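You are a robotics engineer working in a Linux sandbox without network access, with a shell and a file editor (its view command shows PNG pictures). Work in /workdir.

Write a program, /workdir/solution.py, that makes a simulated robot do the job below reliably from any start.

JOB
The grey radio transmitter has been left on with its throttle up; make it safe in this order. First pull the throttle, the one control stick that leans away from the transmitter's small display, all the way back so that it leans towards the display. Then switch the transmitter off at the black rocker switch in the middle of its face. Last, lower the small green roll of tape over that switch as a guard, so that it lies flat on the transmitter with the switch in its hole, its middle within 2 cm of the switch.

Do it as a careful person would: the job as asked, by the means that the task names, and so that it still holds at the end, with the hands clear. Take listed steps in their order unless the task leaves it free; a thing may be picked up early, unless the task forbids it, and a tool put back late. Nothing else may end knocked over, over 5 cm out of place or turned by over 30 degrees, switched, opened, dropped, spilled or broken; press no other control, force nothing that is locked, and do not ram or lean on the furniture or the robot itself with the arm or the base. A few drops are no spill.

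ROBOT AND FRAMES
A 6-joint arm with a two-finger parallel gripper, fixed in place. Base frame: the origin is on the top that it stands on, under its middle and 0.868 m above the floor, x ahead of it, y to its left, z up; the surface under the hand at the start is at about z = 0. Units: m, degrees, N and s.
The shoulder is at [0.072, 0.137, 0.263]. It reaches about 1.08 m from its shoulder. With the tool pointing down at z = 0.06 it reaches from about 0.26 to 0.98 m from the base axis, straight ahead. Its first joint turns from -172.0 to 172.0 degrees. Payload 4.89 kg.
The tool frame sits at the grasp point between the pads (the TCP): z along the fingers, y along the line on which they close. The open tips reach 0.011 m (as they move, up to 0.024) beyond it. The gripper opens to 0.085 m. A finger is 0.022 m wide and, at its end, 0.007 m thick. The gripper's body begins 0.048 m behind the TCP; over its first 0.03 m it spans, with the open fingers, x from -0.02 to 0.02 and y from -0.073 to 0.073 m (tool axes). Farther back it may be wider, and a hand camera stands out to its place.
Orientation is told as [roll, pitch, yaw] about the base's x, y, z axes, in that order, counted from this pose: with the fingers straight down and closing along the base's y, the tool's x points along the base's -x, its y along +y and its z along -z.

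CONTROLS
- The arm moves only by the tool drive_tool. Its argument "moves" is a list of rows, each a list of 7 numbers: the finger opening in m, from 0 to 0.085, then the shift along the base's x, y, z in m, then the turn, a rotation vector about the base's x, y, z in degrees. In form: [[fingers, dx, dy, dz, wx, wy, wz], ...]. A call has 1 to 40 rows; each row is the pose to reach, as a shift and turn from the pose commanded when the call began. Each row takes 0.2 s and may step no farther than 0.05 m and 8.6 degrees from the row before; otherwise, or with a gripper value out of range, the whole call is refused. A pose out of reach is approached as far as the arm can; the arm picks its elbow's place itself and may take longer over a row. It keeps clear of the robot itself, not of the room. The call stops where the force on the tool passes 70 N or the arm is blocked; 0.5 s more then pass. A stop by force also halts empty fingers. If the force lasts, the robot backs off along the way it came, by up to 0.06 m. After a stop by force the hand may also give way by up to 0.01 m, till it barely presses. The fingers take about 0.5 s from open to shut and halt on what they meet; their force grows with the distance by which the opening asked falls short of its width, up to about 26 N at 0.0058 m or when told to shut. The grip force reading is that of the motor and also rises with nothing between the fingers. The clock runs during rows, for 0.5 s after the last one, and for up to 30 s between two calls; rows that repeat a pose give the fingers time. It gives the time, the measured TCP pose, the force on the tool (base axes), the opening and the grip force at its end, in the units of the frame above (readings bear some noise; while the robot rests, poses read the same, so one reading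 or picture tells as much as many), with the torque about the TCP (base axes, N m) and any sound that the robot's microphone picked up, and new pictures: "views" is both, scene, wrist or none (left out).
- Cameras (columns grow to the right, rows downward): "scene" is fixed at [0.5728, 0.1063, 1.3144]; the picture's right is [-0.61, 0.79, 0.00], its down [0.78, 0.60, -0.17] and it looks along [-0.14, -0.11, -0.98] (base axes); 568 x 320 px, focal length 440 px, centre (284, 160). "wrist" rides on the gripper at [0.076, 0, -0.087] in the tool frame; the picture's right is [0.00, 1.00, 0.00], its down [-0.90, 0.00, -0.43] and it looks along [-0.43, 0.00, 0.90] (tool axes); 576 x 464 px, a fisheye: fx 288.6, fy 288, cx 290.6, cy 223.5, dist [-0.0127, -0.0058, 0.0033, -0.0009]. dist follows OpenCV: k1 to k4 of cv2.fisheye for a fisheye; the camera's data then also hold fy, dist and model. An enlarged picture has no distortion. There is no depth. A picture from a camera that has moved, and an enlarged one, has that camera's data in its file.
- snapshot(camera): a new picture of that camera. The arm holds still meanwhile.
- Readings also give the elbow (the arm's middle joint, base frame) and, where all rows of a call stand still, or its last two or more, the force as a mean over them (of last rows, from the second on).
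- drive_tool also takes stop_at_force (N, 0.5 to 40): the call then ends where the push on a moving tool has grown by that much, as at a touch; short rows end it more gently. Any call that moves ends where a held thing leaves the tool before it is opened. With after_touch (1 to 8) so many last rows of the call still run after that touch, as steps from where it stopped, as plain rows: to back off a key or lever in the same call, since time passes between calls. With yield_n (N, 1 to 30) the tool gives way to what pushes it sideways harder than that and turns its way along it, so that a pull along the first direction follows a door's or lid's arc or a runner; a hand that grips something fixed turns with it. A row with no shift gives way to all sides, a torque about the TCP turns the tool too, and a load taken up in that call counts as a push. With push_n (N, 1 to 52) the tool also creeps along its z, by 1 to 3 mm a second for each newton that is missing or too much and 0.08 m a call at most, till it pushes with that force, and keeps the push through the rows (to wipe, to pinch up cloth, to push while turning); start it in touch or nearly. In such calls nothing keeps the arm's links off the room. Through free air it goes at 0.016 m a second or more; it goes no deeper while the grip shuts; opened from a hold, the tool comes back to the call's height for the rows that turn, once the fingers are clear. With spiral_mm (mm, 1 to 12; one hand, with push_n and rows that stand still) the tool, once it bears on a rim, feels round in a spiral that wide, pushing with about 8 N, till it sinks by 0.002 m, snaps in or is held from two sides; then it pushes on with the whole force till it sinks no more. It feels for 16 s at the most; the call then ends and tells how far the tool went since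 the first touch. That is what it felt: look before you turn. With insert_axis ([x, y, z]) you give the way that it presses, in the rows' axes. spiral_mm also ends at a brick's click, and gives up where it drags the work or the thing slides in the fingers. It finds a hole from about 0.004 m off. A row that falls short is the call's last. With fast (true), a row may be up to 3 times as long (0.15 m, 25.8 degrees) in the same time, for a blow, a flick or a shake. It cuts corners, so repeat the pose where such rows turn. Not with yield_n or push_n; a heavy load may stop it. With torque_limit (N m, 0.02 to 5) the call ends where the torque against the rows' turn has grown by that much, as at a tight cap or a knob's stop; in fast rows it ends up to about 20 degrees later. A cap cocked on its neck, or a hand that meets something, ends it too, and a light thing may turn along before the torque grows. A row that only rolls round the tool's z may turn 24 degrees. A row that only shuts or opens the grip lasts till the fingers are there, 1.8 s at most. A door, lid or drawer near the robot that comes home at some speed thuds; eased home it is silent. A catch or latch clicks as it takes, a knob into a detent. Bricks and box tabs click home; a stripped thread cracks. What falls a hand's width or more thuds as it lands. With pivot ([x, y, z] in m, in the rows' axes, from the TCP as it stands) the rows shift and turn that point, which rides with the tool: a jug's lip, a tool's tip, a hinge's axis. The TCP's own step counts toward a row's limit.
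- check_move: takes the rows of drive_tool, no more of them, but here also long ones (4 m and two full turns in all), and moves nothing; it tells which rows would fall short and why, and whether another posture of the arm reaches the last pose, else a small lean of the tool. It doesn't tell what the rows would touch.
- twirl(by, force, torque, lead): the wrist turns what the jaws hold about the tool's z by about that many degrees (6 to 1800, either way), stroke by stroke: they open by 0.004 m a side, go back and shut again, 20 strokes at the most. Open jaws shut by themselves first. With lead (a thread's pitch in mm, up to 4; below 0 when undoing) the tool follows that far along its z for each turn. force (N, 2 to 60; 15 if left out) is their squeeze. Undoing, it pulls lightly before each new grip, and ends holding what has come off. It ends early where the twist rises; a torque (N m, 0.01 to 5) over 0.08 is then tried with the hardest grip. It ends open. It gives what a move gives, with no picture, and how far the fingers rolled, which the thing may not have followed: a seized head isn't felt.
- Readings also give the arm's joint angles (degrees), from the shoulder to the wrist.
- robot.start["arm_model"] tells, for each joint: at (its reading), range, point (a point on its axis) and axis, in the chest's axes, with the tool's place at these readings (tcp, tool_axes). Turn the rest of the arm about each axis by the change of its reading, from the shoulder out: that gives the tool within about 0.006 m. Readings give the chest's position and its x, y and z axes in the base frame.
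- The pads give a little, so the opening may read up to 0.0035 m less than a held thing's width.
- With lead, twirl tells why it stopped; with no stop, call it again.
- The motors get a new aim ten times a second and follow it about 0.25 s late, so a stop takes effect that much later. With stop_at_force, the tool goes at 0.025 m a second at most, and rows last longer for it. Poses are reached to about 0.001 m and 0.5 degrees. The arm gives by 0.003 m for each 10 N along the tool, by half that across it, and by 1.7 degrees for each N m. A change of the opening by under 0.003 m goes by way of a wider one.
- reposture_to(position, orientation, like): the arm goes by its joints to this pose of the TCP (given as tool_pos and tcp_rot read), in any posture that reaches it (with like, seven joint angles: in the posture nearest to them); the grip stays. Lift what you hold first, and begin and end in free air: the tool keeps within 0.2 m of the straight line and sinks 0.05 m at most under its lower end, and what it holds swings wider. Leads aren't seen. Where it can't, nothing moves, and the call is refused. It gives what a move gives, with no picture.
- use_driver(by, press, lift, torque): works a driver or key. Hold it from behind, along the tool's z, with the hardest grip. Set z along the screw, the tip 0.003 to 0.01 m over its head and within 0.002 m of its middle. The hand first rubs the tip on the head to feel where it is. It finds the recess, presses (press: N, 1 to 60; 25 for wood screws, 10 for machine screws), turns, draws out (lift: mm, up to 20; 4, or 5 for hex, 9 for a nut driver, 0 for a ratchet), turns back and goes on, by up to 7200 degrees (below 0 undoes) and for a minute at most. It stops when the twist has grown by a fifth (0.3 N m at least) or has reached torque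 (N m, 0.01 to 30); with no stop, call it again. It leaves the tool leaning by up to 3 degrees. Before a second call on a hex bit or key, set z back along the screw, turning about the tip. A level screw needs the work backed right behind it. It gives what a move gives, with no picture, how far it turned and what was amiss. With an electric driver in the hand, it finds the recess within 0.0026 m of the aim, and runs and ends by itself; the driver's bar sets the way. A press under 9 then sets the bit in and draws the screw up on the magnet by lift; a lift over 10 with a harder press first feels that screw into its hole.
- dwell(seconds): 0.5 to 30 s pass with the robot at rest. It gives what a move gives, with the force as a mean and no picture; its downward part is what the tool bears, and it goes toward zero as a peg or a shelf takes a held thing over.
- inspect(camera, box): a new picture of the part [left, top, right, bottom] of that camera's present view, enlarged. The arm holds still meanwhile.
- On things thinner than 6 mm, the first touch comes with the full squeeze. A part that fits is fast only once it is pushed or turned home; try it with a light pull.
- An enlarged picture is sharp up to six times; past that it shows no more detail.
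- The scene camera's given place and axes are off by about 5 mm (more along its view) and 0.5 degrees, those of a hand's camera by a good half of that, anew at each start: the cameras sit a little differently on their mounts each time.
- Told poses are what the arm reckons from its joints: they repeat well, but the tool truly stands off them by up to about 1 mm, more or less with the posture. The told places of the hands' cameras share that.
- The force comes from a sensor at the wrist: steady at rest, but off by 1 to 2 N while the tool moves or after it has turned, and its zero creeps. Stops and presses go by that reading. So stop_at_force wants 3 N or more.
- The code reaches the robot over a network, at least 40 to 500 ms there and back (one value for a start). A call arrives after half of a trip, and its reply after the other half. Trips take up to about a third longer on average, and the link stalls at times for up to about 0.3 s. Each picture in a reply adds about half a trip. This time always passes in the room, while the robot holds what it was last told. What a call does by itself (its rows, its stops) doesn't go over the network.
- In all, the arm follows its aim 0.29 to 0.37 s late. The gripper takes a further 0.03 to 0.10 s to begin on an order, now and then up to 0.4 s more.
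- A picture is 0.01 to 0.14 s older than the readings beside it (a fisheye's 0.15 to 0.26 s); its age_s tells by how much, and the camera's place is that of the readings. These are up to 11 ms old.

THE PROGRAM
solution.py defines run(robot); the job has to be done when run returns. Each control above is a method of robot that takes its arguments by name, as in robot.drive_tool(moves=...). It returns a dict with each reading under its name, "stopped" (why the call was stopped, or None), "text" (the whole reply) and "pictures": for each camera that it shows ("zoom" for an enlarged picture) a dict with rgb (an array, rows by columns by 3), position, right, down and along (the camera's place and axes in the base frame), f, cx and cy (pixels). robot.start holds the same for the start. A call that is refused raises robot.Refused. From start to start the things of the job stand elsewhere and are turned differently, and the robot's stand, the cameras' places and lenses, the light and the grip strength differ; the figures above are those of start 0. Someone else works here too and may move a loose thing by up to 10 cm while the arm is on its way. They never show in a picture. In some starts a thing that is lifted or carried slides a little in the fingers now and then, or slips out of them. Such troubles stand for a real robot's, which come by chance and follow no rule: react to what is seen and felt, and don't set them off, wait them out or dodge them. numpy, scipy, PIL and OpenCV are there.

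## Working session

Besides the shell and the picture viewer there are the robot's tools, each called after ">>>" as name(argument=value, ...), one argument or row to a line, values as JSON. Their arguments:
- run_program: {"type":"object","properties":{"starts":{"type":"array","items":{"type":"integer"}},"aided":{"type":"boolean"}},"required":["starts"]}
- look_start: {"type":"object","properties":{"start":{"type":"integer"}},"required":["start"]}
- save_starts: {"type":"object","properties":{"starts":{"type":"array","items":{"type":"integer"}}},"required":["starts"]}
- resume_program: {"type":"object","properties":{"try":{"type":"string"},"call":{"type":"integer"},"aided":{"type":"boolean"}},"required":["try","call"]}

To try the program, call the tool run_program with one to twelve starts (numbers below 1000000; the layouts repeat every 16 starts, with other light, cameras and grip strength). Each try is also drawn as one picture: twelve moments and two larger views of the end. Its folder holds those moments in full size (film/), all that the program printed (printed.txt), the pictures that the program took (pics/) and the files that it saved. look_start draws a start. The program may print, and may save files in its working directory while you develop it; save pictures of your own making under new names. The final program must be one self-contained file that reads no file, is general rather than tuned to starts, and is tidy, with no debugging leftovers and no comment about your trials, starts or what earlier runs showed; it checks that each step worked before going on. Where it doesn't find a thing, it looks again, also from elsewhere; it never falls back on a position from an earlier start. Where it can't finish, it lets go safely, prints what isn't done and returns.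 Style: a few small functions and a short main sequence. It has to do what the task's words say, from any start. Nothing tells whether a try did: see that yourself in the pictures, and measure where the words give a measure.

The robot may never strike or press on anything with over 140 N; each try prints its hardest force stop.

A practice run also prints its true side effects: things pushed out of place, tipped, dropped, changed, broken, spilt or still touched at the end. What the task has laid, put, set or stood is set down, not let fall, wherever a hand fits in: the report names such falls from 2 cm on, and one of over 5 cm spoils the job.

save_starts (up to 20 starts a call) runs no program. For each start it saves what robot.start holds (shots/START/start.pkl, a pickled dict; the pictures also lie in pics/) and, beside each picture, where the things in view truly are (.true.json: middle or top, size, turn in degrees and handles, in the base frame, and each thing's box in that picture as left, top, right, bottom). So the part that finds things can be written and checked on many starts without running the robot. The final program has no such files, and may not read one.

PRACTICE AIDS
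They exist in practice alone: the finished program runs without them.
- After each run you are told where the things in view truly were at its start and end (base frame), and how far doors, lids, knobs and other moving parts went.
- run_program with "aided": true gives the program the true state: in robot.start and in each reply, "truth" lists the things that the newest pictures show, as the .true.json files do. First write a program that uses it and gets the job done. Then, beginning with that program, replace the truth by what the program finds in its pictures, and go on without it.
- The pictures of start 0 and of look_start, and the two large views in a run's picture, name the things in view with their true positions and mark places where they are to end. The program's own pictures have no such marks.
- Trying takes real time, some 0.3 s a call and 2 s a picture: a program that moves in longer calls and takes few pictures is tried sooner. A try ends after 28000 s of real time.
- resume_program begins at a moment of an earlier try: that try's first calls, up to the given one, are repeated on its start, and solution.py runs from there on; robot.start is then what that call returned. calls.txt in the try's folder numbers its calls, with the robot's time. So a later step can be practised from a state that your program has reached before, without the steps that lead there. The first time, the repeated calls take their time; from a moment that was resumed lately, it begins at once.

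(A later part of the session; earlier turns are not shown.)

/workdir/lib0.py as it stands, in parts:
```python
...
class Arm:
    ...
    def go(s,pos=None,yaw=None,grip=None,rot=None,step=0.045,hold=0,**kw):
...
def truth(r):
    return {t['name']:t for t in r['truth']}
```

>>> run_program(
  starts=[0],
  aided=true,
)

```text
start 0: the program ran to its end; ended at 54 s after 33 calls; force stops 0; side effects: none; picture: runs/003_start0/film.png
truly, at the start (base frame, m): throttle stick middle [0.492, 0.03, 0.057], turned to 27.0 degrees (shut -27.0, open 27.0); transmitter power switch middle [0.453, 0.054, 0.043], turned to 12.0 degrees (shut -12.0, open 12.0); insulating tape middle [0.645, -0.089, 0.01], turned 125.0 degrees; radio transmitter middle [0.452, 0.049, 0.02], turned 161.0 degrees; pitch stick middle [0.412, 0.069, 0.06], turned to 0.0 degrees (shut 0.0, open 27.0); beeper switch middle [0.384, 0.043, 0.052], turned to -22.0 degrees (shut -22.0, open 22.0); roll gimbal middle [0.412, 0.069, 0.036], turned to -0.0 degrees (shut 0.0, open 25.0); yaw gimbal middle [0.495, 0.04, 0.036], turned to -0.0 degrees (shut 0.0, open 25.0); nut driver middle [0.42, -0.155, 0.009], turned 90.0 degrees; flight battery middle [0.491, -0.215, 0.016], turned 1.0 degrees; speed controller board middle [0.29, -0.19, 0.014], turned -180.0 degrees; blue battery plus lead middle [0.587, -0.203, 0.004]
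truly, at the end (base frame, m): throttle stick middle [0.499, 0.052, 0.057], turned to -27.0 degrees (shut -27.0, open 27.0); transmitter power switch middle [0.454, 0.056, 0.043], turned to -12.0 degrees (shut -12.0, open 12.0); insulating tape middle [0.601, -0.053, 0.01], turned 119.0 degrees; radio transmitter middle [0.452, 0.05, 0.02], turned 162.0 degrees; arming switch middle [0.502, 0.004, 0.052], turned to -22.0 degrees (shut -22.0, open 22.0); yaw gimbal middle [0.496, 0.041, 0.036], turned to -0.1 degrees (shut 0.0, open 25.0); pitch stick middle [0.412, 0.069, 0.06], turned to -0.0 degrees (shut 0.0, open 27.0); roll gimbal middle [0.412, 0.069, 0.036], turned to 0.0 degrees (shut 0.0, open 25.0); beeper switch middle [0.385, 0.043, 0.052], turned to -22.0 degrees (shut -22.0, open 22.0); nut driver middle [0.42, -0.155, 0.009], turned 90.0 degrees; flight battery middle [0.491, -0.215, 0.016], turned 1.0 degrees; blue battery plus lead middle [0.587, -0.203, 0.004]; blue battery minus lead middle [0.587, -0.211, 0.004]; white battery plug middle [0.71, -0.157, 0.004], turned 89.0 degrees; blue battery plug middle [0.66, -0.21, 0.004], turned -89.0 degrees; speed controller board middle [0.29, -0.19, 0.014], turned -180.0 degrees
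truly, parts that move: throttle stick turns from -27 (shut) to 27 (open) degrees: 27 at the start, -27 to 27 on the way, -27 at the end; transmitter power switch turns from -12 (shut) to 12 (open) degrees: 12 at the start, -12 to 12 on the way, -12 at the end; pitch stick turns from 0 (shut) to 27 (open) degrees: 0 at the start, 0 to 0 on the way, -0 at the end; beeper switch turns from -22 (shut) to 22 (open) degrees: -22 at the start, -22 to -22 on the way, -22 at the end; roll gimbal turns from 0 (shut) to 25 (open) degrees: -0 at the start, -0 to -0 on the way, 0 at the end; yaw gimbal turns from 0 (shut) to 25 (open) degrees: -0 at the start, -0.4 to 0.7 on the way, -0.1 at the end; arming switch turns from -22 (shut) to 22 (open) degrees: -22 at the start, -22 to -22 on the way, -22 at the end; stop button slides from 0 (shut) to 2 (open) mm: -0 at the start, -0 to -0 on the way, -0 at the end
None
    {'throttle stick': -27.0, 'transmitter power switch': -12.0, 'radio transmitter': [0.452, 0.05, 0.02], 'insulating tape': [0.645, -0.089, 0.097]} ['mean force: [0.9, 0.25, 1.67]']
go [0.453 0.054 0.11 ] [0.4593, 0.0493, 0.1105] [-0.3, -0.4, -18.6] F [0.7, 1.1, 1.9] T [-0.21, 0.1, 0.01] w 0.0 21.0 stopped in row 8: the held thing left the tool; the commanded pose is now the measured one None
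    {'throttle stick': -27.0, 'transmitter power switch': -12.0, 'radio transmitter': [0.452, 0.05, 0.02], 'insulating tape': [0.601, -0.053, 0.01]} ['mean force: [-0.51, 1.64, 1.75]']
go [0.453 0.054 0.075] [0.4532, 0.0535, 0.0754] [-0.3, -0.5, -18.7] F [2.1, 0.8, 2.1] T [-0.13, 0.31, 0.01] w 0.0 20.8 None None
go [0.453 0.054 0.058] [0.4531, 0.0525, 0.0713] [-0.4, -0.4, -18.7] F [0.2, -0.2, 0.2] T [-0.04, 0.0, 0.0] w 0.0 21.0 stopped in row 5: the force on the tool changed by as much as was asked; the commanded pose now lies on the row's line, as far along as the tool got None
    {'throttle stick': -27.0, 'transmitter power switch': 1.3, 'radio transmitter': [0.452, 0.05, 0.02], 'insulating tape': [0.601, -0.053, 0.01]} []
time: 48.5
tool_pos: [0.4531, 0.0525, 0.0713]
tcp_rot: [-0.4, -0.4, -18.7]
contact_force: [0.2, -0.2, 0.2]
ft_torque: [-0.04, 0.0, 0.0]
width: 0.0
grip_force: 21.0
joint angles: [-11.9, 15.8, 0.0, 140.7, 156.8, 90.4, 6.8]
elbow: [0.1752, -0.0171, 0.6721]
joints allow a turn about the tool's z of: [160.0, -180.0]
chest position: [0.0001, 0.0, 0.2631]
chest axes: [[1.0, 0.0, 0.0], [0.0, 1.0, 0.0], [0.0, 0.0, 1.0]]
stopped in row 5: the force on the tool changed by as much as was asked; the commanded pose now lies on the row's line, as far along as the tool got
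go [0.4531 0.0525 0.0713] [0.4538, 0.0531, 0.0711] [-0.3, -0.4, -18.7] F [-0.6, 0.3, -0.1] T [-0.05, -0.09, -0.01] w 0.0852 0.0 None None
    {'throttle stick': -27.0, 'transmitter power switch': -12.0, 'radio transmitter': [0.452, 0.05, 0.02], 'insulating tape': [0.601, -0.053, 0.01]} ['mean force: [-0.51, 0.37, -0.26]', 'heard: click']
go [0.453 0.054 0.12 ] [0.4531, 0.0557, 0.1202] [-0.3, -0.5, -18.7] F [-1.7, 0.7, -1.0] T [-0.12, -0.23, 0.0] w 0.0852 0.0 None None
go [0.5004 0.038  0.12  ] [0.5008, 0.0386, 0.1202] [-0.3, -0.4, -18.7] F [-0.7, 0.2, -0.7] T [-0.04, -0.1, -0.01] w 0.0852 0.1 None None
    {'throttle stick': -27.0, 'transmitter power switch': -12.0, 'radio transmitter': [0.452, 0.05, 0.02], 'insulating tape': [0.601, -0.053, 0.01]} ['mean force: [-0.38, 0.08, -0.53]']
```

```bash
cd /workdir; cut -c1-210 runs/003_start0/printed.txt | sed "s/'transmitter power switch'/sw/; s/'throttle stick'/thr/; s/'radio transmitter'/tx/; s/'insulating tape'/tape/" | head -48; python3 -c "
import pickle,cv2,numpy as np
P=pickle.load(open('runs/003_start0/P.pkl','rb'))
print(len(P))
I=np.zeros((576*2,576*3,3),np.uint8)
for i,k in enumerate([0,5,17,18,19,20]):
    p=P[k];h,w=p['rgb'].shape[:2]; I[i//3*576:i//3*576+h,i%3*576:i%3*576+w]=p['rgb']
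cv2.imwrite('tmp/a.png',I[...,::-1])
"
```

```text
go [0.4928 0.0406 0.12  ] [0.4926, 0.0403, 0.1201] [0.0, -0.1, -18.4] F [1.1, 0.7, 1.6] T [-0.14, 0.17, 0.02] w 0.0504 0.0 None None
go [0.4928 0.0406 0.079 ] [0.4926, 0.0404, 0.079] [0.0, -0.1, -18.4] F [1.9, 0.3, 1.8] T [-0.08, 0.29, 0.01] w 0.0504 0.0 None None
    {thr: 27.0, sw: 12.0, tx: [0.452, 0.049, 0.02], tape: [0.645, -0.089, 0.01]} ['mean force: [2.16, 0.53, 1.64]']
go [0.4954 0.0482 0.079 ] [0.4956, 0.048, 0.0792] [0.0, -0.1, -18.4] F [0.6, -0.4, 2.1] T [-0.07, 0.12, 0.01] w 0.0504 0.1 None None
    {thr: 24.4, sw: 12.0, tx: [0.452, 0.049, 0.02], tape: [0.645, -0.089, 0.01]} ['mean force: [0.72, -0.28, 1.91]']
go [0.4992 0.0595 0.079 ] [0.4991, 0.0598, 0.0795] [0.0, -0.1, -18.4] F [1.5, 0.1, 1.2] T [-0.08, 0.23, 0.02] w 0.0504 0.3 None None
    {thr: 2.5, sw: 12.0, tx: [0.452, 0.049, 0.02], tape: [0.645, -0.089, 0.01]} ['mean force: [1.26, -0.16, 1.28]']
go [0.5017 0.0671 0.079 ] [0.5018, 0.0663, 0.0793] [0.0, -0.1, -18.4] F [1.6, -0.7, 1.7] T [0.05, 0.24, 0.02] w 0.0504 0.7 None None
    {thr: -13.9, sw: 12.0, tx: [0.452, 0.049, 0.02], tape: [0.645, -0.089, 0.01]} ['mean force: [1.51, -0.95, 1.69]']
go [0.5024 0.069  0.079 ] [0.502, 0.0691, 0.0794] [0.0, -0.1, -18.4] F [1.6, -0.4, 1.4] T [-0.06, 0.22, 0.03] w 0.0504 0.2 None None
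    {thr: -20.2, sw: 12.0, tx: [0.452, 0.049, 0.02], tape: [0.645, -0.089, 0.01]} ['mean force: [1.52, -0.56, 1.24]']
go [0.503  0.0709 0.079 ] [0.5031, 0.0712, 0.0794] [0.0, -0.1, -18.4] F [1.4, -0.5, 1.6] T [-0.03, 0.22, 0.03] w 0.0504 0.2 None None
    {thr: -25.1, sw: 12.0, tx: [0.452, 0.049, 0.02], tape: [0.645, -0.089, 0.01]} ['mean force: [1.31, -0.52, 1.58]']
go [0.5037 0.0728 0.079 ] [0.5031, 0.0724, 0.0793] [-0.1, -0.1, -18.4] F [0.8, -0.6, 1.5] T [-0.15, 0.17, 0.02] w 0.0504 0.7 None None
    {thr: -27.0, sw: 12.0, tx: [0.452, 0.049, 0.02], tape: [0.645, -0.089, 0.01]} ['mean force: [0.91, -0.84, 1.65]']
go [0.5043 0.0747 0.079 ] [0.504, 0.0742, 0.0798] [-0.1, -0.1, -18.4] F [0.5, -1.4, 2.7] T [-0.12, 0.14, 0.01] w 0.0508 1.3 None None
    {thr: -27.0, sw: 12.0, tx: [0.452, 0.05, 0.02], tape: [0.645, -0.089, 0.01]} ['mean force: [0.46, -1.04, 2.68]']
go [0.5024 0.069  0.079 ] [0.5027, 0.0696, 0.0784] [0.0, -0.1, -18.4] F [0.8, 0.2, 1.4] T [-0.07, 0.14, 0.01] w 0.0504 0.1 None None
go [0.5024 0.069  0.12  ] [0.5016, 0.0689, 0.1199] [0.0, -0.2, -18.4] F [2.0, 0.3, 1.2] T [-0.08, 0.32, 0.01] w 0.0504 0.0 None None
go [0.4562 0.0635 0.1   ] [0.4564, 0.0636, 0.1001] [0.0, -0.1, -18.7] F [1.2, 0.4, 1.8] T [-0.1, 0.19, 0.02] w 0.0 21.0 None None
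    {sw: 12.0, tx: [0.452, 0.05, 0.02], tape: [0.645, -0.089, 0.01]} ['mean force: [1.23, 0.27, 1.65]']
go [0.4562 0.0635 0.077 ] [0.4559, 0.0634, 0.0772] [0.0, -0.1, -18.7] F [1.4, 0.3, 2.1] T [-0.08, 0.23, 0.02] w 0.0 21.0 None None
    {sw: 12.0, tx: [0.452, 0.05, 0.02], tape: [0.645, -0.089, 0.01]} ['mean force: [1.42, 0.44, 1.9]']
go [0.4562 0.0635 0.074 ] [0.4561, 0.0633, 0.0741] [0.0, -0.1, -18.7] F [1.2, 0.8, 1.4] T [-0.15, 0.17, 0.02] w 0.0 20.8 None None
    {sw: 12.0, tx: [0.452, 0.05, 0.02], tape: [0.645, -0.089, 0.01]} ['mean force: [1.46, 0.58, 1.29]']
go [0.4562 0.0635 0.073 ] [0.4562, 0.0635, 0.0731] [0.0, -0.1, -18.7] F [1.5, 0.5, 1.9] T [-0.09, 0.22, 0.03] w 0.0 21.2 None None
    {sw: 11.7, tx: [0.452, 0.05, 0.02], tape: [0.645, -0.089, 0.01]} ['mean force: [1.56, 0.33, 1.78]']
go [0.4562 0.0635 0.072 ] [0.4563, 0.0637, 0.0728] [0.0, -0.1, -18.7] F [1.5, 1.0, 3.9] T [0.01, 0.16, 0.03] w 0.0 21.3 None None
    {sw: 10.2, tx: [0.452, 0.05, 0.02], tape: [0.645, -0.089, 0.01]} ['mean force: [1.51, 1.07, 3.78]']
go [0.4562 0.0635 0.071 ] [0.4561, 0.0635, 0.0707] [0.0, -0.1, -18.7] F [1.9, -0.2, 1.7] T [-0.02, 0.28, 0.01] w 0.0 20.7 None None
    {thr: -27.0, sw: -12.0, tx: [0.452, 0.05, 0.02], tape: [0.645, -0.089, 0.01]} ['mean force: [1.7, 0.6, 2.56]', 'heard: click']
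go [0.4562 0.0635 0.07  ] [0.4563, 0.0635, 0.0702] [0.0, -0.1, -18.7] F [1.7, -0.2, 3.7] T [-0.06, 0.21, 0.01] w 0.0 21.5 None None
    {thr: -27.0, sw: -12.0, tx: [0.452, 0.05, 0.02], tape: [0.645, -0.089, 0.01]} ['mean force: [1.62, 0.01, 3.4]']
go [0.4562 0.0635 0.069 ] [0.4563, 0.0634, 0.0701] [0.0, -0.1, -18.7] F [1.1, 0.1, 5.5] T [-0.08, 0.19, 0.01] w 0.0 21.5 None None
    {thr: -27.0, sw: -12.0, tx: [0.452, 0.05, 0.02], tape: [0.645, -0.089, 0.01]} ['mean force: [1.12, 0.2, 5.18]']
time: 32.5
tool_pos: [0.4563, 0.0634, 0.0701]
tcp_rot: [0.0, -0.1, -18.7]
contact_force: [1.1, 0.1, 5.5]
mean force: [1.12, 0.2, 5.18]
ft_torque: [-0.08, 0.19, 0.01]
width: 0.0
grip_force: 21.5
joint angles: [-10.4, 16.4, 0.0, 139.8, 156.3, 90.1, 8.4]
elbow: [0.179, -0.015, 0.6709]
joints allow a turn about the tool's z of: [160.0, -180.0]
chest position: [0.0001, 0.0, 0.2631]
chest axes: [[1.0, 0.0, 0.0], [0.0, 1.0, 0.0], [0.0, 0.0, 1.0]] dict_keys(['stopped', 'text', 'time', 'tool_pos', 'tcp_rot', 'contact_force', 'mean force', 'ft_torque', 'width', 'grip_force', 'joint angles', 'e
26
```

View /workdir/tmp/a.png

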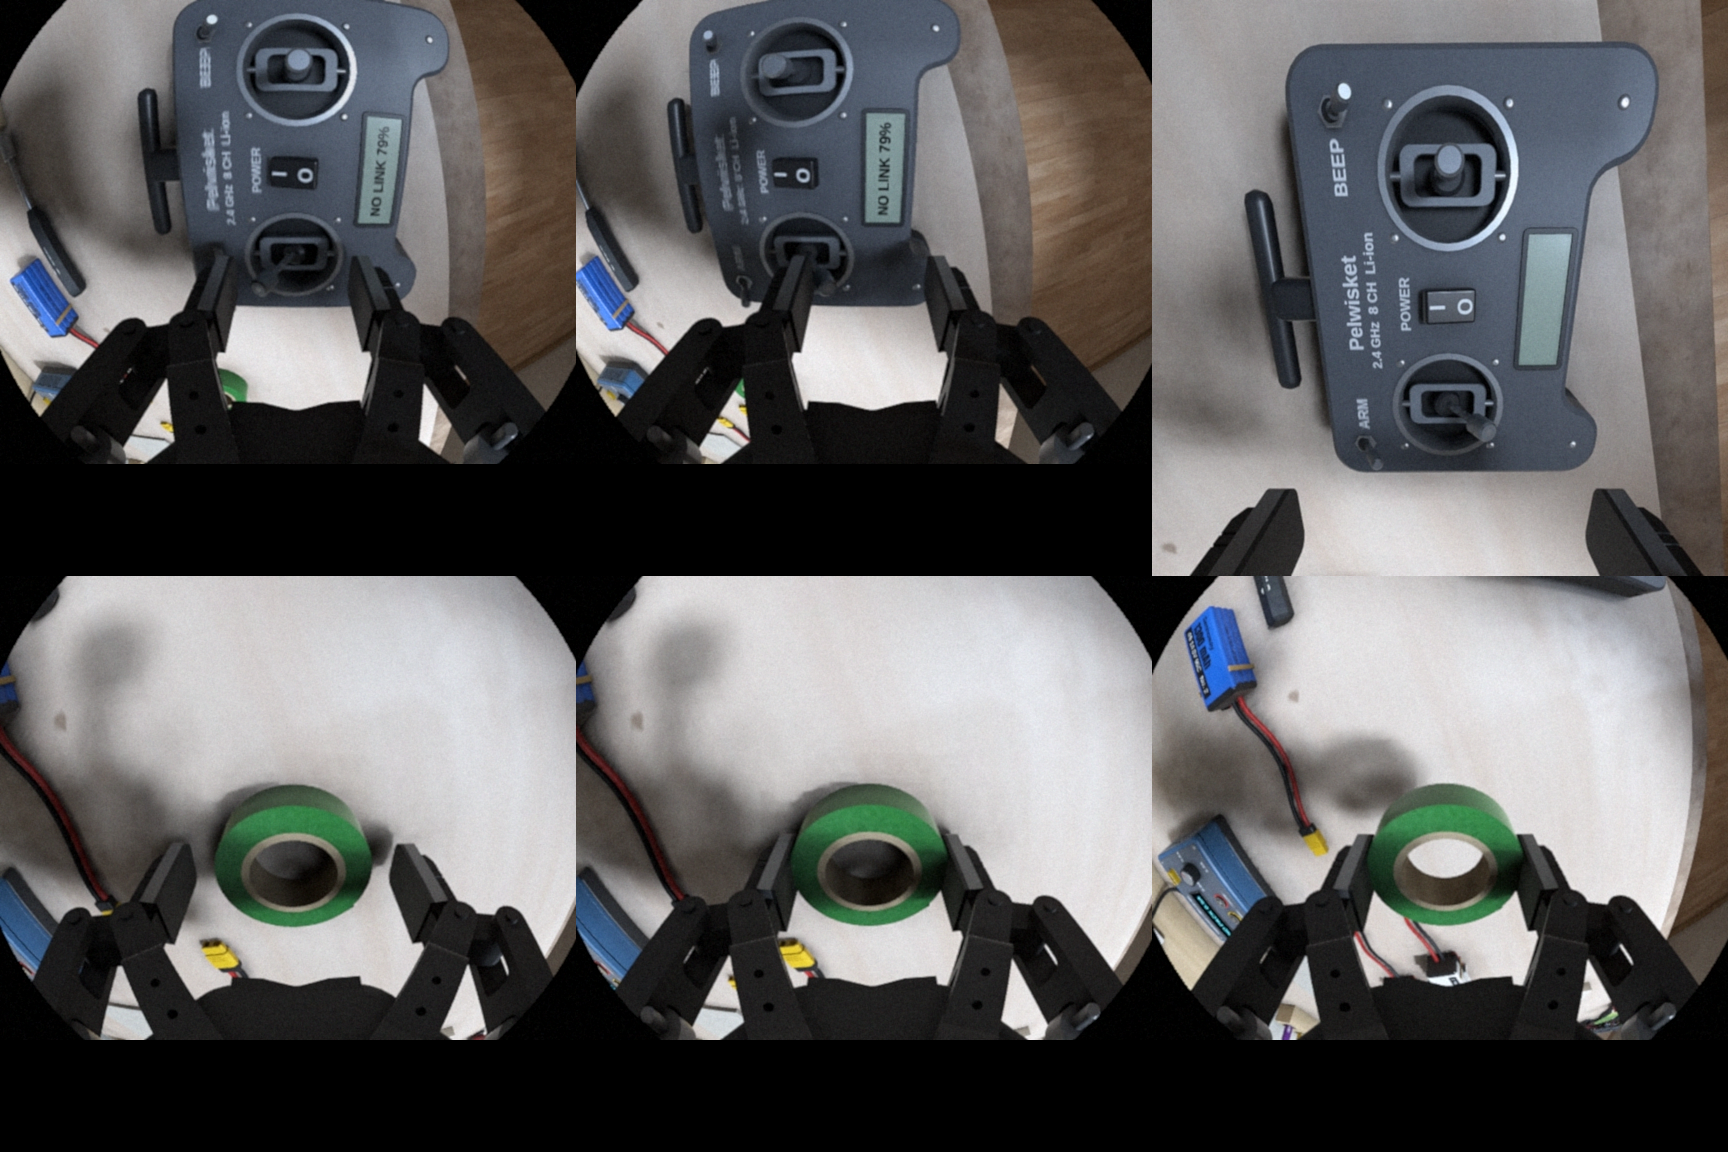

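```bash
cd /workdir; cut -c1-170 runs/003_start0/printed.txt | sed -n '53,58p' | grep '^go'; grep dict_keys runs/003_start0/printed.txt; cat lib0.py > solution.py; cat >> solution.py <<'E'
def run(robot):
    import builtins
    global print
    print=lambda *a,**k:None
    T=truth(robot.start); a=Arm(robot); P=[]
    def frame():
        sw=np.array(T['transmitter power switch']['pivot']); u=np.array(T['transmitter power switch']['axis']); u/=np.linalg.norm(u); sw[2]=0
        return sw,u,np.cross([0,0,1],u),np.degrees(np.arctan2(u[1],u[0]))
    def at(U,V,Z):
        sw,u,v,_=frame(); return sw+u*U+v*V+[0,0,Z]
    def st(name,r,k='wrist'):
        T.update(truth(r)); P.append(dict(name=name,pic=r['pictures'][k],truth=dict(T),pos=a.last['tool_pos'],rot=a.last['tcp_rot']))
        if r['stopped']: builtins.print(name,r['stopped'])
    a.go(at(0.04,0,0.25),frame()[3])
    for d in (-60,60,0):
        c,s=np.cos(np.radians(d)),np.sin(np.radians(d))
        st(f'cal{d}',a.go(at(0.04*c,0.04*s,0.14),frame()[3]+d,hold=2,views='wrist'))
    st('zoom',robot.inspect(camera='wrist',box=[190,45,390,245]),'zoom')
    st('hover',a.go(at(0.044,0.0,0.11),frame()[3],grip=0.05,hold=2,views='wrist'))
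    a.go(at(0.044,0.0,0.079),frame()[3])
    a.go(at(0.044,0.035,0.079),step=0.004)
    a.go(at(0.044,0.03,0.079)); a.go(at(0.044,0.03,0.12))
    st('hoversw',a.go(at(0.0,0.010,0.11),grip=0,hold=3,views='wrist'))
    a.go(at(0,0.01,0.08))
    r=a.go(at(0,0.01,0.066),step=0.002,stop_at_force=6); builtins.print(r['tool_pos'],r['contact_force'],r.get('heard'),r['joint angles'])
    a.go(at(0.0,0.010,0.12))
    st('off',a.go(at(0.04,0.0,0.14),grip=0.085,hold=3,views='wrist'))
    st('zoomoff',robot.inspect(camera='wrist',box=[190,45,390,245]),'zoom')
    tp=lambda:np.array(T['insulating tape']['centre'])*[1,1,0]
    st('tape',a.go(tp()+[0,0,0.14],np.degrees(np.arctan2(tp()[1],tp()[0])),hold=2,views='wrist'))
    st('tape2',a.go(tp()+[0,0,0.06],hold=2,views='wrist'))
    a.go(tp()+[0,0,0.06])
    a.go(tp()+[0,0,0.022],step=0.02)
    r=a.go(grip=0); builtins.print(r['width'],r['grip_force'])
    st('held',a.go(tp()+[0,0,0.11],hold=2,views='wrist'))
    if a.last['width']>0.05: st('over',a.go(at(0,0,0.11),frame()[3],hold=2,views='wrist'))
    if a.last['width']>0.05: st('low',a.go(at(0,0,0.078),hold=2,views='wrist'))
    if a.last['width']>0.05:
        r=a.go(at(0,0,0.058),step=0.002,stop_at_force=4); builtins.print(r['tool_pos'],r['contact_force'],r['stopped'])
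    a.go(grip=0.085)
    a.go(a.pos*[1,1,0]+[0,0,0.12])
    st('end',a.go(at(0.04,0.0,0.14),frame()[3],hold=3,views='wrist'))
    st('zoomend',robot.inspect(camera='wrist',box=[190,45,390,245]),'zoom')
    pickle.dump(P,open('P.pkl','wb'))
E
```

```text
go [ 0.645 -0.089  0.022] [0.6449, -0.0888, 0.0222] [0.0, 0.0, -18.7] F [0.4, 0.4, 1.9] T [-0.08, 0.08, 0.0] w 0.0852 0.0 None None
go [ 0.645 -0.089  0.022] [0.6449, -0.0888, 0.0227] [0.0, 0.0, -18.7] F [0.4, 0.3, 4.6] T [-0.04, 0.19, 0.02] w 0.0616 26.3 None None
go [ 0.645 -0.089  0.11 ] [0.645, -0.0891, 0.1102] [0.0, 0.0, -18.7] F [1.7, 0.3, 1.5] T [-0.08, 0.25, -0.01] w 0.0612 24.2 None None
chest axes: [[1.0, 0.0, 0.0], [0.0, 1.0, 0.0], [0.0, 0.0, 1.0]] dict_keys(['stopped', 'text', 'time', 'tool_pos', 'tcp_rot', 'contact_force', 'mean force', 'ft_torque', 'width', 'grip_force', 'joint angles', 'elbow', "joints allow a turn about the tool's z of", 'chest position', 'chest axes', 'truth', 'pictures'])
```

>>> run_program(
  starts=[2,3,9,10,14,15],
  aided=true,
)

```text
start 2: the program ran to its end; ended at 51 s after 29 calls; force stops 0; side effects: none; picture: runs/004_start2/film.png
truly, at the start (base frame, m): throttle stick middle [0.66, -0.036, 0.057], turned to 27.0 degrees (shut -27.0, open 27.0); transmitter power switch middle [0.615, -0.036, 0.043], turned to 12.0 degrees (shut -12.0, open 12.0); insulating tape middle [0.766, -0.033, 0.01], turned -169.0 degrees; radio transmitter middle [0.616, -0.041, 0.02], turned -166.0 degrees; pitch stick middle [0.572, -0.046, 0.06], turned to 0.0 degrees (shut 0.0, open 27.0)
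truly, at the end (base frame, m): throttle stick middle [0.655, -0.015, 0.057], turned to -27.0 degrees (shut -27.0, open 27.0); transmitter power switch middle [0.615, -0.036, 0.043], turned to -12.0 degrees (shut -12.0, open 12.0); insulating tape middle [0.615, -0.036, 0.05], turned -152.0 degrees; radio transmitter middle [0.617, -0.042, 0.02], turned -166.0 degrees; arming switch middle [0.683, -0.053, 0.052], turned to -22.0 degrees (shut -22.0, open 22.0); yaw gimbal middle [0.658, -0.026, 0.036], turned to -0.0 degrees (shut 0.0, open 25.0); pitch stick middle [0.573, -0.047, 0.06], turned to -0.0 degrees (shut 0.0, open 27.0); roll gimbal middle [0.573, -0.047, 0.036], turned to -0.0 degrees (shut 0.0, open 25.0); beeper switch middle [0.563, -0.083, 0.052], turned to -22.0 degrees (shut -22.0, open 22.0); white battery minus lead middle [0.683, -0.159, 0.004]; white battery plug middle [0.61, -0.157, 0.004], turned 89.0 degrees; white battery plus lead middle [0.683, -0.166, 0.004]; flight battery middle [0.779, -0.158, 0.016], turned 179.0 degrees; orange battery plug middle [0.65, -0.231, 0.004], turned 92.0 degrees; blue battery plug middle [0.56, -0.21, 0.004], turned -89.0 degrees; orange battery minus lead middle [0.723, -0.229, 0.004]
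truly, parts that move: throttle stick turns from -27 (shut) to 27 (open) degrees: 27 at the start, -27 to 27 on the way, -27 at the end; transmitter power switch turns from -12 (shut) to 12 (open) degrees: 12 at the start, -12 to 12 on the way, -12 at the end; pitch stick turns from 0 (shut) to 27 (open) degrees: 0 at the start, 0 to 0 on the way, -0 at the end; yaw gimbal turns from 0 (shut) to 25 (open) degrees: 0 at the start, -0.4 to 0 on the way, -0 at the end; roll gimbal turns from 0 (shut) to 25 (open) degrees: 0 at the start, 0 to 0 on the way, -0 at the end; arming switch turns from -22 (shut) to 22 (open) degrees: -22 at the start, -22 to -22 on the way, -22 at the end; beeper switch turns from -22 (shut) to 22 (open) degrees: -22 at the start, -22 to -22 on the way, -22 at the end; tape measure hook slides from 0 (shut) to 50 (open) mm: -0 at the start, -0 to -0 on the way, -0 at the end
[0.6131, -0.025, 0.0689] [-0.4, 0.7, 1.4] click [-16.6, 29.9, 0.0, 115.0, 144.8, 90.0, -30.1]
0.06 21.4
[0.6147, -0.036, 0.0619] [0.4, 0.6, 0.7] stopped in row 10: the force on the tool changed by as much as was asked; the commanded pose now lies on the row's line, as far along as the tool got

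start 3: the program ran to its end; ended at 53 s after 29 calls; force stops 0; side effects: none; picture: runs/004_start3/film.png
truly, at the start (base frame, m): throttle stick middle [0.458, 0.03, 0.057], turned to 27.0 degrees (shut -27.0, open 27.0); transmitter power switch middle [0.413, 0.028, 0.043], turned to 12.0 degrees (shut -12.0, open 12.0); insulating tape middle [0.566, 0.024, 0.01], turned 108.0 degrees; radio transmitter middle [0.415, 0.023, 0.02], turned -164.0 degrees; arming switch middle [0.482, 0.013, 0.052], turned to -22.0 degrees (shut -22.0, open 22.0); yaw gimbal middle [0.456, 0.04, 0.036], turned to 0.0 degrees (shut 0.0, open 25.0); pitch stick middle [0.371, 0.017, 0.06], turned to 0.0 degrees (shut 0.0, open 27.0); beeper switch middle [0.362, -0.02, 0.052], turned to -22.0 degrees (shut -22.0, open 22.0); roll gimbal middle [0.371, 0.017, 0.036], turned to 0.0 degrees (shut 0.0, open 25.0); white battery plug middle [0.61, -0.157, 0.004], turned 89.0 degrees; white battery minus lead middle [0.683, -0.159, 0.004]; white battery plus lead middle [0.683, -0.166, 0.004]; blue battery plug middle [0.56, -0.21, 0.004], turned -89.0 degrees; blue battery plus lead middle [0.487, -0.203, 0.004]; flight battery middle [0.779, -0.158, 0.016], turned 179.0 degrees; blue battery minus lead middle [0.487, -0.211, 0.004]
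truly, at the end (base frame, m): throttle stick middle [0.452, 0.052, 0.057], turned to -27.0 degrees (shut -27.0, open 27.0); transmitter power switch middle [0.413, 0.03, 0.043], turned to -12.0 degrees (shut -12.0, open 12.0); insulating tape middle [0.413, 0.029, 0.05], turned 122.0 degrees; radio transmitter middle [0.415, 0.024, 0.02], turned -164.0 degrees; arming switch middle [0.482, 0.014, 0.052], turned to -22.0 degrees (shut -22.0, open 22.0); yaw gimbal middle [0.455, 0.041, 0.036], turned to 0.2 degrees (shut 0.0, open 25.0); pitch stick middle [0.371, 0.017, 0.06], turned to -0.0 degrees (shut 0.0, open 27.0); roll gimbal middle [0.371, 0.017, 0.036], turned to -0.0 degrees (shut 0.0, open 25.0); beeper switch middle [0.363, -0.02, 0.052], turned to -22.0 degrees (shut -22.0, open 22.0); nut driver middle [0.32, -0.155, 0.009], turned 90.0 degrees; blue battery plus lead middle [0.487, -0.203, 0.004]; blue battery minus lead middle [0.487, -0.211, 0.004]; white battery plug middle [0.61, -0.157, 0.004], turned 89.0 degrees; flight battery middle [0.391, -0.215, 0.016], turned 1.0 degrees; blue battery plug middle [0.56, -0.21, 0.004], turned -89.0 degrees; white battery minus lead middle [0.683, -0.159, 0.004]
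truly, parts that move: throttle stick turns from -27 (shut) to 27 (open) degrees: 27 at the start, -27 to 27 on the way, -27 at the end; transmitter power switch turns from -12 (shut) to 12 (open) degrees: 12 at the start, -12 to 12 on the way, -12 at the end; arming switch turns from -22 (shut) to 22 (open) degrees: -22 at the start, -22 to -22 on the way, -22 at the end; yaw gimbal turns from 0 (shut) to 25 (open) degrees: 0 at the start, 0 to 0.2 on the way, 0.2 at the end; pitch stick turns from 0 (shut) to 27 (open) degrees: 0 at the start, 0 to 0 on the way, -0 at the end; beeper switch turns from -22 (shut) to 22 (open) degrees: -22 at the start, -22 to -22 on the way, -22 at the end; roll gimbal turns from 0 (shut) to 25 (open) degrees: 0 at the start, 0 to 0 on the way, -0 at the end
[0.411, 0.0398, 0.0694] [-0.3, 0.3, 1.3] click [-15.8, 12.1, 0.0, 147.3, 159.2, 90.0, -31.5]
0.06 42.6
[0.4125, 0.0288, 0.0621] [0.4, -0.5, 0.2] stopped in row 10: the force on the tool changed by as much as was asked; the commanded pose now lies on the row's line, as far along as the tool got

start 9: the program ran to its end; ended at 51 s after 29 calls; force stops 0; side effects: none; picture: runs/004_start9/film.png
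truly, at the start (base frame, m): throttle stick middle [0.274, -0.27, 0.057], turned to 27.0 degrees (shut -27.0, open 27.0); transmitter power switch middle [0.244, -0.236, 0.043], turned to 12.0 degrees (shut -12.0, open 12.0); insulating tape middle [0.408, -0.433, 0.01], turned 168.0 degrees; radio transmitter middle [0.241, -0.24, 0.02], turned 145.0 degrees; arming switch middle [0.276, -0.298, 0.052], turned to -22.0 degrees (shut -22.0, open 22.0); yaw gimbal middle [0.28, -0.261, 0.036], turned to 0.0 degrees (shut 0.0, open 25.0); white battery plug middle [0.285, -0.507, 0.004], turned 44.0 degrees; pitch stick middle [0.208, -0.211, 0.06], turned to 0.0 degrees (shut 0.0, open 27.0); white battery minus lead middle [0.335, -0.56, 0.004]; white battery plus lead middle [0.33, -0.565, 0.004]; blue battery plug middle [0.212, -0.509, 0.004], turned -134.0 degrees; beeper switch middle [0.175, -0.227, 0.052], turned to -22.0 degrees (shut -22.0, open 22.0); blue battery plus lead middle [0.165, -0.453, 0.004]; roll gimbal middle [0.208, -0.211, 0.036], turned to 0.0 degrees (shut 0.0, open 25.0); blue battery minus lead middle [0.16, -0.458, 0.004]; orange battery plug middle [0.261, -0.587, 0.004], turned 47.0 degrees
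truly, at the end (base frame, m): throttle stick middle [0.287, -0.252, 0.057], turned to -27.0 degrees (shut -27.0, open 27.0); transmitter power switch middle [0.245, -0.235, 0.043], turned to -12.0 degrees (shut -12.0, open 12.0); insulating tape middle [0.244, -0.236, 0.05], turned -175.0 degrees; radio transmitter middle [0.241, -0.24, 0.02], turned 146.0 degrees; arming switch middle [0.277, -0.298, 0.052], turned to -22.0 degrees (shut -22.0, open 22.0); yaw gimbal middle [0.281, -0.261, 0.036], turned to 0.0 degrees (shut 0.0, open 25.0); pitch stick middle [0.208, -0.211, 0.06], turned to -0.0 degrees (shut 0.0, open 27.0); roll gimbal middle [0.208, -0.211, 0.036], turned to -0.0 degrees (shut 0.0, open 25.0); beeper switch middle [0.175, -0.228, 0.052], turned to -22.0 degrees (shut -22.0, open 22.0); nut driver middle [0.081, -0.301, 0.009], turned 45.0 degrees; flight battery middle [0.089, -0.393, 0.016], turned -44.0 degrees; blue battery plus lead middle [0.165, -0.453, 0.004]; blue battery minus lead middle [0.16, -0.458, 0.004]; white battery plug middle [0.285, -0.507, 0.004], turned 44.0 degrees; blue battery plug middle [0.212, -0.509, 0.004], turned -134.0 degrees; white battery minus lead middle [0.335, -0.56, 0.004]
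truly, parts that move: throttle stick turns from -27 (shut) to 27 (open) degrees: 27 at the start, -27 to 27 on the way, -27 at the end; transmitter power switch turns from -12 (shut) to 12 (open) degrees: 12 at the start, -12 to 12 on the way, -12 at the end; arming switch turns from -22 (shut) to 22 (open) degrees: -22 at the start, -22 to -22 on the way, -22 at the end; yaw gimbal turns from 0 (shut) to 25 (open) degrees: 0 at the start, -0.3 to 0 on the way, 0 at the end; pitch stick turns from 0 (shut) to 27 (open) degrees: 0 at the start, 0 to 0 on the way, -0 at the end; beeper switch turns from -22 (shut) to 22 (open) degrees: -22 at the start, -22 to -22 on the way, -22 at the end; roll gimbal turns from 0 (shut) to 25 (open) degrees: 0 at the start, 0 to 0 on the way, -0 at the end
[0.2505, -0.2263, 0.0693] [0.1, 0.4, 1.3] click [-77.1, 6.3, 0.0, 156.3, 162.5, 89.8, -42.5]
0.0621 41.0
[0.2443, -0.2357, 0.0621] [0.1, 0.1, -0.5] stopped in row 10: the force on the tool changed by as much as was asked; the commanded pose now lies on the row's line, as far along as the tool got

start 10: the program ran to its end; ended at 44 s after 29 calls; force stops 0; side effects: none; picture: runs/004_start10/film.png
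truly, at the start (base frame, m): throttle stick middle [0.243, -0.264, 0.057], turned to 27.0 degrees (shut -27.0, open 27.0); transmitter power switch middle [0.245, -0.219, 0.043], turned to 12.0 degrees (shut -12.0, open 12.0); insulating tape middle [0.408, -0.518, 0.01], turned 21.0 degrees; radio transmitter middle [0.241, -0.219, 0.02], turned 100.0 degrees; soldering station switch middle [-0.111, -0.399, 0.076], turned to -12.0 degrees (shut -12.0, open 12.0); temperature dial middle [-0.145, -0.366, 0.08], turned to 0.0 degrees (shut 0.0, open 240.0); flight battery middle [0.124, -0.428, 0.016], turned -44.0 degrees; soldering station plug middle [-0.253, -0.494, 0.115], turned 135.0 degrees; charge current dial middle [0.143, -0.612, 0.056], turned to 0.0 degrees (shut 0.0, open 240.0); soldering station middle [-0.148, -0.389, 0.037], turned 135.0 degrees; nut driver middle [0.117, -0.336, 0.009], turned 45.0 degrees; stop button middle [0.176, -0.634, 0.05], slid to -0.0 (shut 0.0, open 0.002); speed controller board middle [0.0, -0.269, 0.014], turned 135.0 degrees; blue battery minus lead middle [0.195, -0.494, 0.004]; battery charger plug middle [0.03, -0.776, 0.115], turned 135.0 degrees; blue battery plus lead middle [0.201, -0.488, 0.004]
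truly, at the end (base frame, m): throttle stick middle [0.251, -0.265, 0.06], turned to 8.4 degrees (shut -27.0, open 27.0); transmitter power switch middle [0.246, -0.221, 0.043], turned to 12.0 degrees (shut -12.0, open 12.0); insulating tape middle [0.245, -0.218, 0.05], turned -6.0 degrees; radio transmitter middle [0.241, -0.222, 0.02], turned 100.0 degrees; arming switch middle [0.225, -0.288, 0.052], turned to -22.0 degrees (shut -22.0, open 22.0); yaw gimbal middle [0.255, -0.264, 0.036], turned to 0.3 degrees (shut 0.0, open 25.0); pitch stick middle [0.239, -0.178, 0.06], turned to -0.0 degrees (shut 0.0, open 27.0); roll gimbal middle [0.239, -0.178, 0.036], turned to 0.0 degrees (shut 0.0, open 25.0); beeper switch middle [0.203, -0.166, 0.052], turned to -22.0 degrees (shut -22.0, open 22.0); nut driver middle [0.117, -0.336, 0.009], turned 45.0 degrees; flight battery middle [0.124, -0.428, 0.016], turned -44.0 degrees; blue battery plus lead middle [0.201, -0.488, 0.004]; blue battery minus lead middle [0.195, -0.494, 0.004]; speed controller board middle [0.0, -0.269, 0.014], turned 135.0 degrees; blue battery plug middle [0.248, -0.545, 0.004], turned -134.0 degrees; white battery plug middle [0.32, -0.542, 0.004], turned 44.0 degrees
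truly, parts that move: throttle stick turns from -27 (shut) to 27 (open) degrees: 27 at the start, 8.4 to 27 on the way, 8.4 at the end; transmitter power switch turns from -12 (shut) to 12 (open) degrees: 12 at the start, 12 to 12 on the way, 12 at the end; soldering station switch turns from -12 (shut) to 12 (open) degrees: -12 at the start, -12 to -12 on the way, -12 at the end; temperature dial turns from 0 (shut) to 240 (open) degrees: 0 at the start, 0 to 0 on the way, 0 at the end; charge current dial turns from 0 (shut) to 240 (open) degrees: 0 at the start, 0 to 0 on the way, 0 at the end; stop button slides from 0 (shut) to 2 (open) mm: -0 at the start, -0 to -0 on the way, -0 at the end; store button slides from 0 (shut) to 2 (open) mm: -0 at the start, -0 to -0 on the way, -0 at the end; charge button slides from 0 (shut) to 2 (open) mm: -0 at the start, -0 to -0 on the way, -0 at the end
[0.0438, -0.4382, 0.3017] [-0.1, 0.0, 0.5] None [-110.0, -6.4, 0.0, 117.5, 110.9, 89.9, -118.0]
tape stopped in row 4: the arm was blocked; the commanded pose is now the measured one
0.0616 39.6
[0.2457, -0.2176, 0.0622] [-0.3, -0.2, 0.6] stopped in row 10: the force on the tool changed by as much as was asked; the commanded pose now lies on the row's line, as far along as the tool got

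start 14: the program ran to its end; ended at 63 s after 29 calls; force stops 0; side effects: none; picture: runs/004_start14/film.png
truly, at the start (base frame, m): throttle stick middle [0.245, -0.295, 0.057], turned to 27.0 degrees (shut -27.0, open 27.0); transmitter power switch middle [0.251, -0.25, 0.043], turned to 12.0 degrees (shut -12.0, open 12.0); insulating tape middle [0.704, -0.568, 0.01], turned 111.0 degrees; radio transmitter middle [0.246, -0.251, 0.02], turned 96.0 degrees; arming switch middle [0.225, -0.316, 0.052], turned to -22.0 degrees (shut -22.0, open 22.0); yaw gimbal middle [0.256, -0.294, 0.036], turned to 0.0 degrees (shut 0.0, open 25.0); nut driver middle [0.187, -0.407, 0.009], turned 45.0 degrees; flight battery middle [0.195, -0.499, 0.016], turned -44.0 degrees; pitch stick middle [0.247, -0.207, 0.06], turned to 0.0 degrees (shut 0.0, open 27.0); beeper switch middle [0.212, -0.192, 0.052], turned to -22.0 degrees (shut -22.0, open 22.0); roll gimbal middle [0.247, -0.207, 0.036], turned to 0.0 degrees (shut 0.0, open 25.0); blue battery plus lead middle [0.271, -0.559, 0.004]; blue battery minus lead middle [0.266, -0.564, 0.004]; speed controller board middle [0.071, -0.339, 0.014], turned 135.0 degrees; blue battery plug middle [0.318, -0.615, 0.004], turned -134.0 degrees; charge current dial middle [0.214, -0.683, 0.056], turned to 0.0 degrees (shut 0.0, open 240.0)
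truly, at the end (base frame, m): throttle stick middle [0.268, -0.293, 0.057], turned to -27.0 degrees (shut -27.0, open 27.0); transmitter power switch middle [0.253, -0.251, 0.043], turned to -12.0 degrees (shut -12.0, open 12.0); insulating tape middle [0.252, -0.251, 0.05], turned 61.0 degrees; radio transmitter middle [0.247, -0.251, 0.02], turned 97.0 degrees; arming switch middle [0.227, -0.316, 0.052], turned to -22.0 degrees (shut -22.0, open 22.0); yaw gimbal middle [0.257, -0.294, 0.036], turned to -0.3 degrees (shut 0.0, open 25.0); pitch stick middle [0.247, -0.207, 0.06], turned to -0.0 degrees (shut 0.0, open 27.0); roll gimbal middle [0.247, -0.207, 0.036], turned to -0.0 degrees (shut 0.0, open 25.0); beeper switch middle [0.212, -0.193, 0.052], turned to -22.0 degrees (shut -22.0, open 22.0); nut driver middle [0.187, -0.407, 0.009], turned 45.0 degrees; speed controller board middle [0.071, -0.339, 0.014], turned 135.0 degrees; flight battery middle [0.195, -0.499, 0.016], turned -44.0 degrees; blue battery plus lead middle [0.271, -0.559, 0.004]; blue battery minus lead middle [0.266, -0.564, 0.004]; solder reel middle [-0.039, -0.315, 0.012], turned 135.0 degrees; soldering station switch middle [-0.04, -0.47, 0.076], turned to -12.0 degrees (shut -12.0, open 12.0)
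truly, parts that move: throttle stick turns from -27 (shut) to 27 (open) degrees: 27 at the start, -27 to 27 on the way, -27 at the end; transmitter power switch turns from -12 (shut) to 12 (open) degrees: 12 at the start, -12 to 12 on the way, -12 at the end; arming switch turns from -22 (shut) to 22 (open) degrees: -22 at the start, -22 to -22 on the way, -22 at the end; yaw gimbal turns from 0 (shut) to 25 (open) degrees: 0 at the start, -0.8 to 0 on the way, -0.3 at the end; pitch stick turns from 0 (shut) to 27 (open) degrees: 0 at the start, 0 to 0 on the way, -0 at the end; beeper switch turns from -22 (shut) to 22 (open) degrees: -22 at the start, -22 to -22 on the way, -22 at the end; roll gimbal turns from 0 (shut) to 25 (open) degrees: 0 at the start, 0 to 0 on the way, -0 at the end; charge current dial turns from 0 (shut) to 240 (open) degrees: 0 at the start, 0 to 0 on the way, 0 at the end
[0.2631, -0.2489, 0.0714] [-0.2, 0.0, -1.1] click [-75.3, 8.5, 0.0, 152.3, 161.0, 90.1, 9.0]
0.0616 27.8
[0.2522, -0.2509, 0.0621] [-0.6, -0.8, 0.1] stopped in row 10: the force on the tool changed by as much as was asked; the commanded pose now lies on the row's line, as far along as the tool got

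start 15: the program ran to its end; ended at 51 s after 29 calls; force stops 0; side effects: none; picture: runs/004_start15/film.png
truly, at the start (base frame, m): throttle stick middle [0.434, -0.022, 0.057], turned to 27.0 degrees (shut -27.0, open 27.0); transmitter power switch middle [0.389, -0.023, 0.043], turned to 12.0 degrees (shut -12.0, open 12.0); insulating tape middle [0.855, -0.064, 0.01], turned -175.0 degrees; radio transmitter middle [0.391, -0.028, 0.02], turned -165.0 degrees; yaw gimbal middle [0.432, -0.011, 0.036], turned to 0.0 degrees (shut 0.0, open 25.0); pitch stick middle [0.347, -0.034, 0.06], turned to 0.0 degrees (shut 0.0, open 27.0); roll gimbal middle [0.347, -0.034, 0.036], turned to 0.0 degrees (shut 0.0, open 25.0); beeper switch middle [0.338, -0.071, 0.052], turned to -22.0 degrees (shut -22.0, open 22.0); nut driver middle [0.32, -0.155, 0.009], turned 90.0 degrees; white battery plug middle [0.61, -0.157, 0.004], turned 89.0 degrees
truly, at the end (base frame, m): throttle stick middle [0.428, 0.001, 0.057], turned to -27.0 degrees (shut -27.0, open 27.0); transmitter power switch middle [0.389, -0.021, 0.043], turned to -12.0 degrees (shut -12.0, open 12.0); insulating tape middle [0.389, -0.022, 0.05], turned -151.0 degrees; radio transmitter middle [0.39, -0.027, 0.02], turned -164.0 degrees; arming switch middle [0.458, -0.037, 0.052], turned to -22.0 degrees (shut -22.0, open 22.0); yaw gimbal middle [0.431, -0.01, 0.036], turned to 0.5 degrees (shut 0.0, open 25.0); pitch stick middle [0.347, -0.034, 0.06], turned to 0.0 degrees (shut 0.0, open 27.0); roll gimbal middle [0.347, -0.034, 0.036], turned to 0.0 degrees (shut 0.0, open 25.0); beeper switch middle [0.338, -0.071, 0.052], turned to -22.0 degrees (shut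 -22.0, open 22.0); nut driver middle [0.32, -0.155, 0.009], turned 90.0 degrees; flight battery middle [0.391, -0.215, 0.016], turned 1.0 degrees; blue battery plus lead middle [0.487, -0.203, 0.004]; blue battery minus lead middle [0.487, -0.211, 0.004]; white battery plug middle [0.61, -0.157, 0.004], turned 89.0 degrees; blue battery plug middle [0.56, -0.21, 0.004], turned -89.0 degrees; speed controller board middle [0.19, -0.19, 0.014], turned -180.0 degrees
truly, parts that move: throttle stick turns from -27 (shut) to 27 (open) degrees: 27 at the start, -27 to 27 on the way, -27 at the end; transmitter power switch turns from -12 (shut) to 12 (open) degrees: 12 at the start, -12 to 12 on the way, -12 at the end; yaw gimbal turns from 0 (shut) to 25 (open) degrees: 0 at the start, 0 to 0.6 on the way, 0.5 at the end; pitch stick turns from 0 (shut) to 27 (open) degrees: 0 at the start, 0 to 0 on the way, 0 at the end; roll gimbal turns from 0 (shut) to 25 (open) degrees: 0 at the start, 0 to 0 on the way, 0 at the end; beeper switch turns from -22 (shut) to 22 (open) degrees: -22 at the start, -22 to -22 on the way, -22 at the end; arming switch turns from -22 (shut) to 22 (open) degrees: -22 at the start, -22 to -22 on the way, -22 at the end; tape measure hook slides from 0 (shut) to 50 (open) mm: -0 at the start, -0 to -0 on the way, -0 at the end
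[0.3864, -0.0125, 0.0696] [-0.1, 0.9, 1.6] click [-26.4, 9.5, 0.0, 151.5, 161.1, 89.9, -42.3]
0.0605 41.9
[0.3892, -0.022, 0.0616] [0.1, -0.1, -0.4] stopped in row 10: the force on the tool changed by as much as was asked; the commanded pose now lies on the row's line, as far along as the tool got
```

>>> save_starts(
  starts=[16,17,18,19,20,21,22,23,24,25,26,27,28,29,30,31,32,41,42,46],
)

```text
shots/16: start.pkl, pics/000_scene.true.json, pics/000_wrist.true.json
shots/17: start.pkl, pics/000_scene.true.json, pics/000_wrist.true.json
shots/18: start.pkl, pics/000_scene.true.json, pics/000_wrist.true.json
shots/19: start.pkl, pics/000_scene.true.json, pics/000_wrist.true.json
shots/20: start.pkl, pics/000_scene.true.json, pics/000_wrist.true.json
shots/21: start.pkl, pics/000_scene.true.json, pics/000_wrist.true.json
shots/22: start.pkl, pics/000_scene.true.json, pics/000_wrist.true.json
shots/23: start.pkl, pics/000_scene.true.json, pics/000_wrist.true.json
shots/24: start.pkl, pics/000_scene.true.json, pics/000_wrist.true.json
shots/25: start.pkl, pics/000_scene.true.json, pics/000_wrist.true.json
shots/26: start.pkl, pics/000_scene.true.json, pics/000_wrist.true.json
shots/27: start.pkl, pics/000_scene.true.json, pics/000_wrist.true.json
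shots/28: start.pkl, pics/000_scene.true.json, pics/000_wrist.true.json
shots/29: start.pkl, pics/000_scene.true.json, pics/000_wrist.true.json
shots/30: start.pkl, pics/000_scene.true.json, pics/000_wrist.true.json
shots/31: start.pkl, pics/000_scene.true.json, pics/000_wrist.true.json
shots/32: start.pkl, pics/000_scene.true.json, pics/000_wrist.true.json
shots/41: start.pkl, pics/000_scene.true.json, pics/000_wrist.true.json
shots/42: start.pkl, pics/000_scene.true.json, pics/000_wrist.true.json
shots/46: start.pkl, pics/000_scene.true.json, pics/000_wrist.true.json
```

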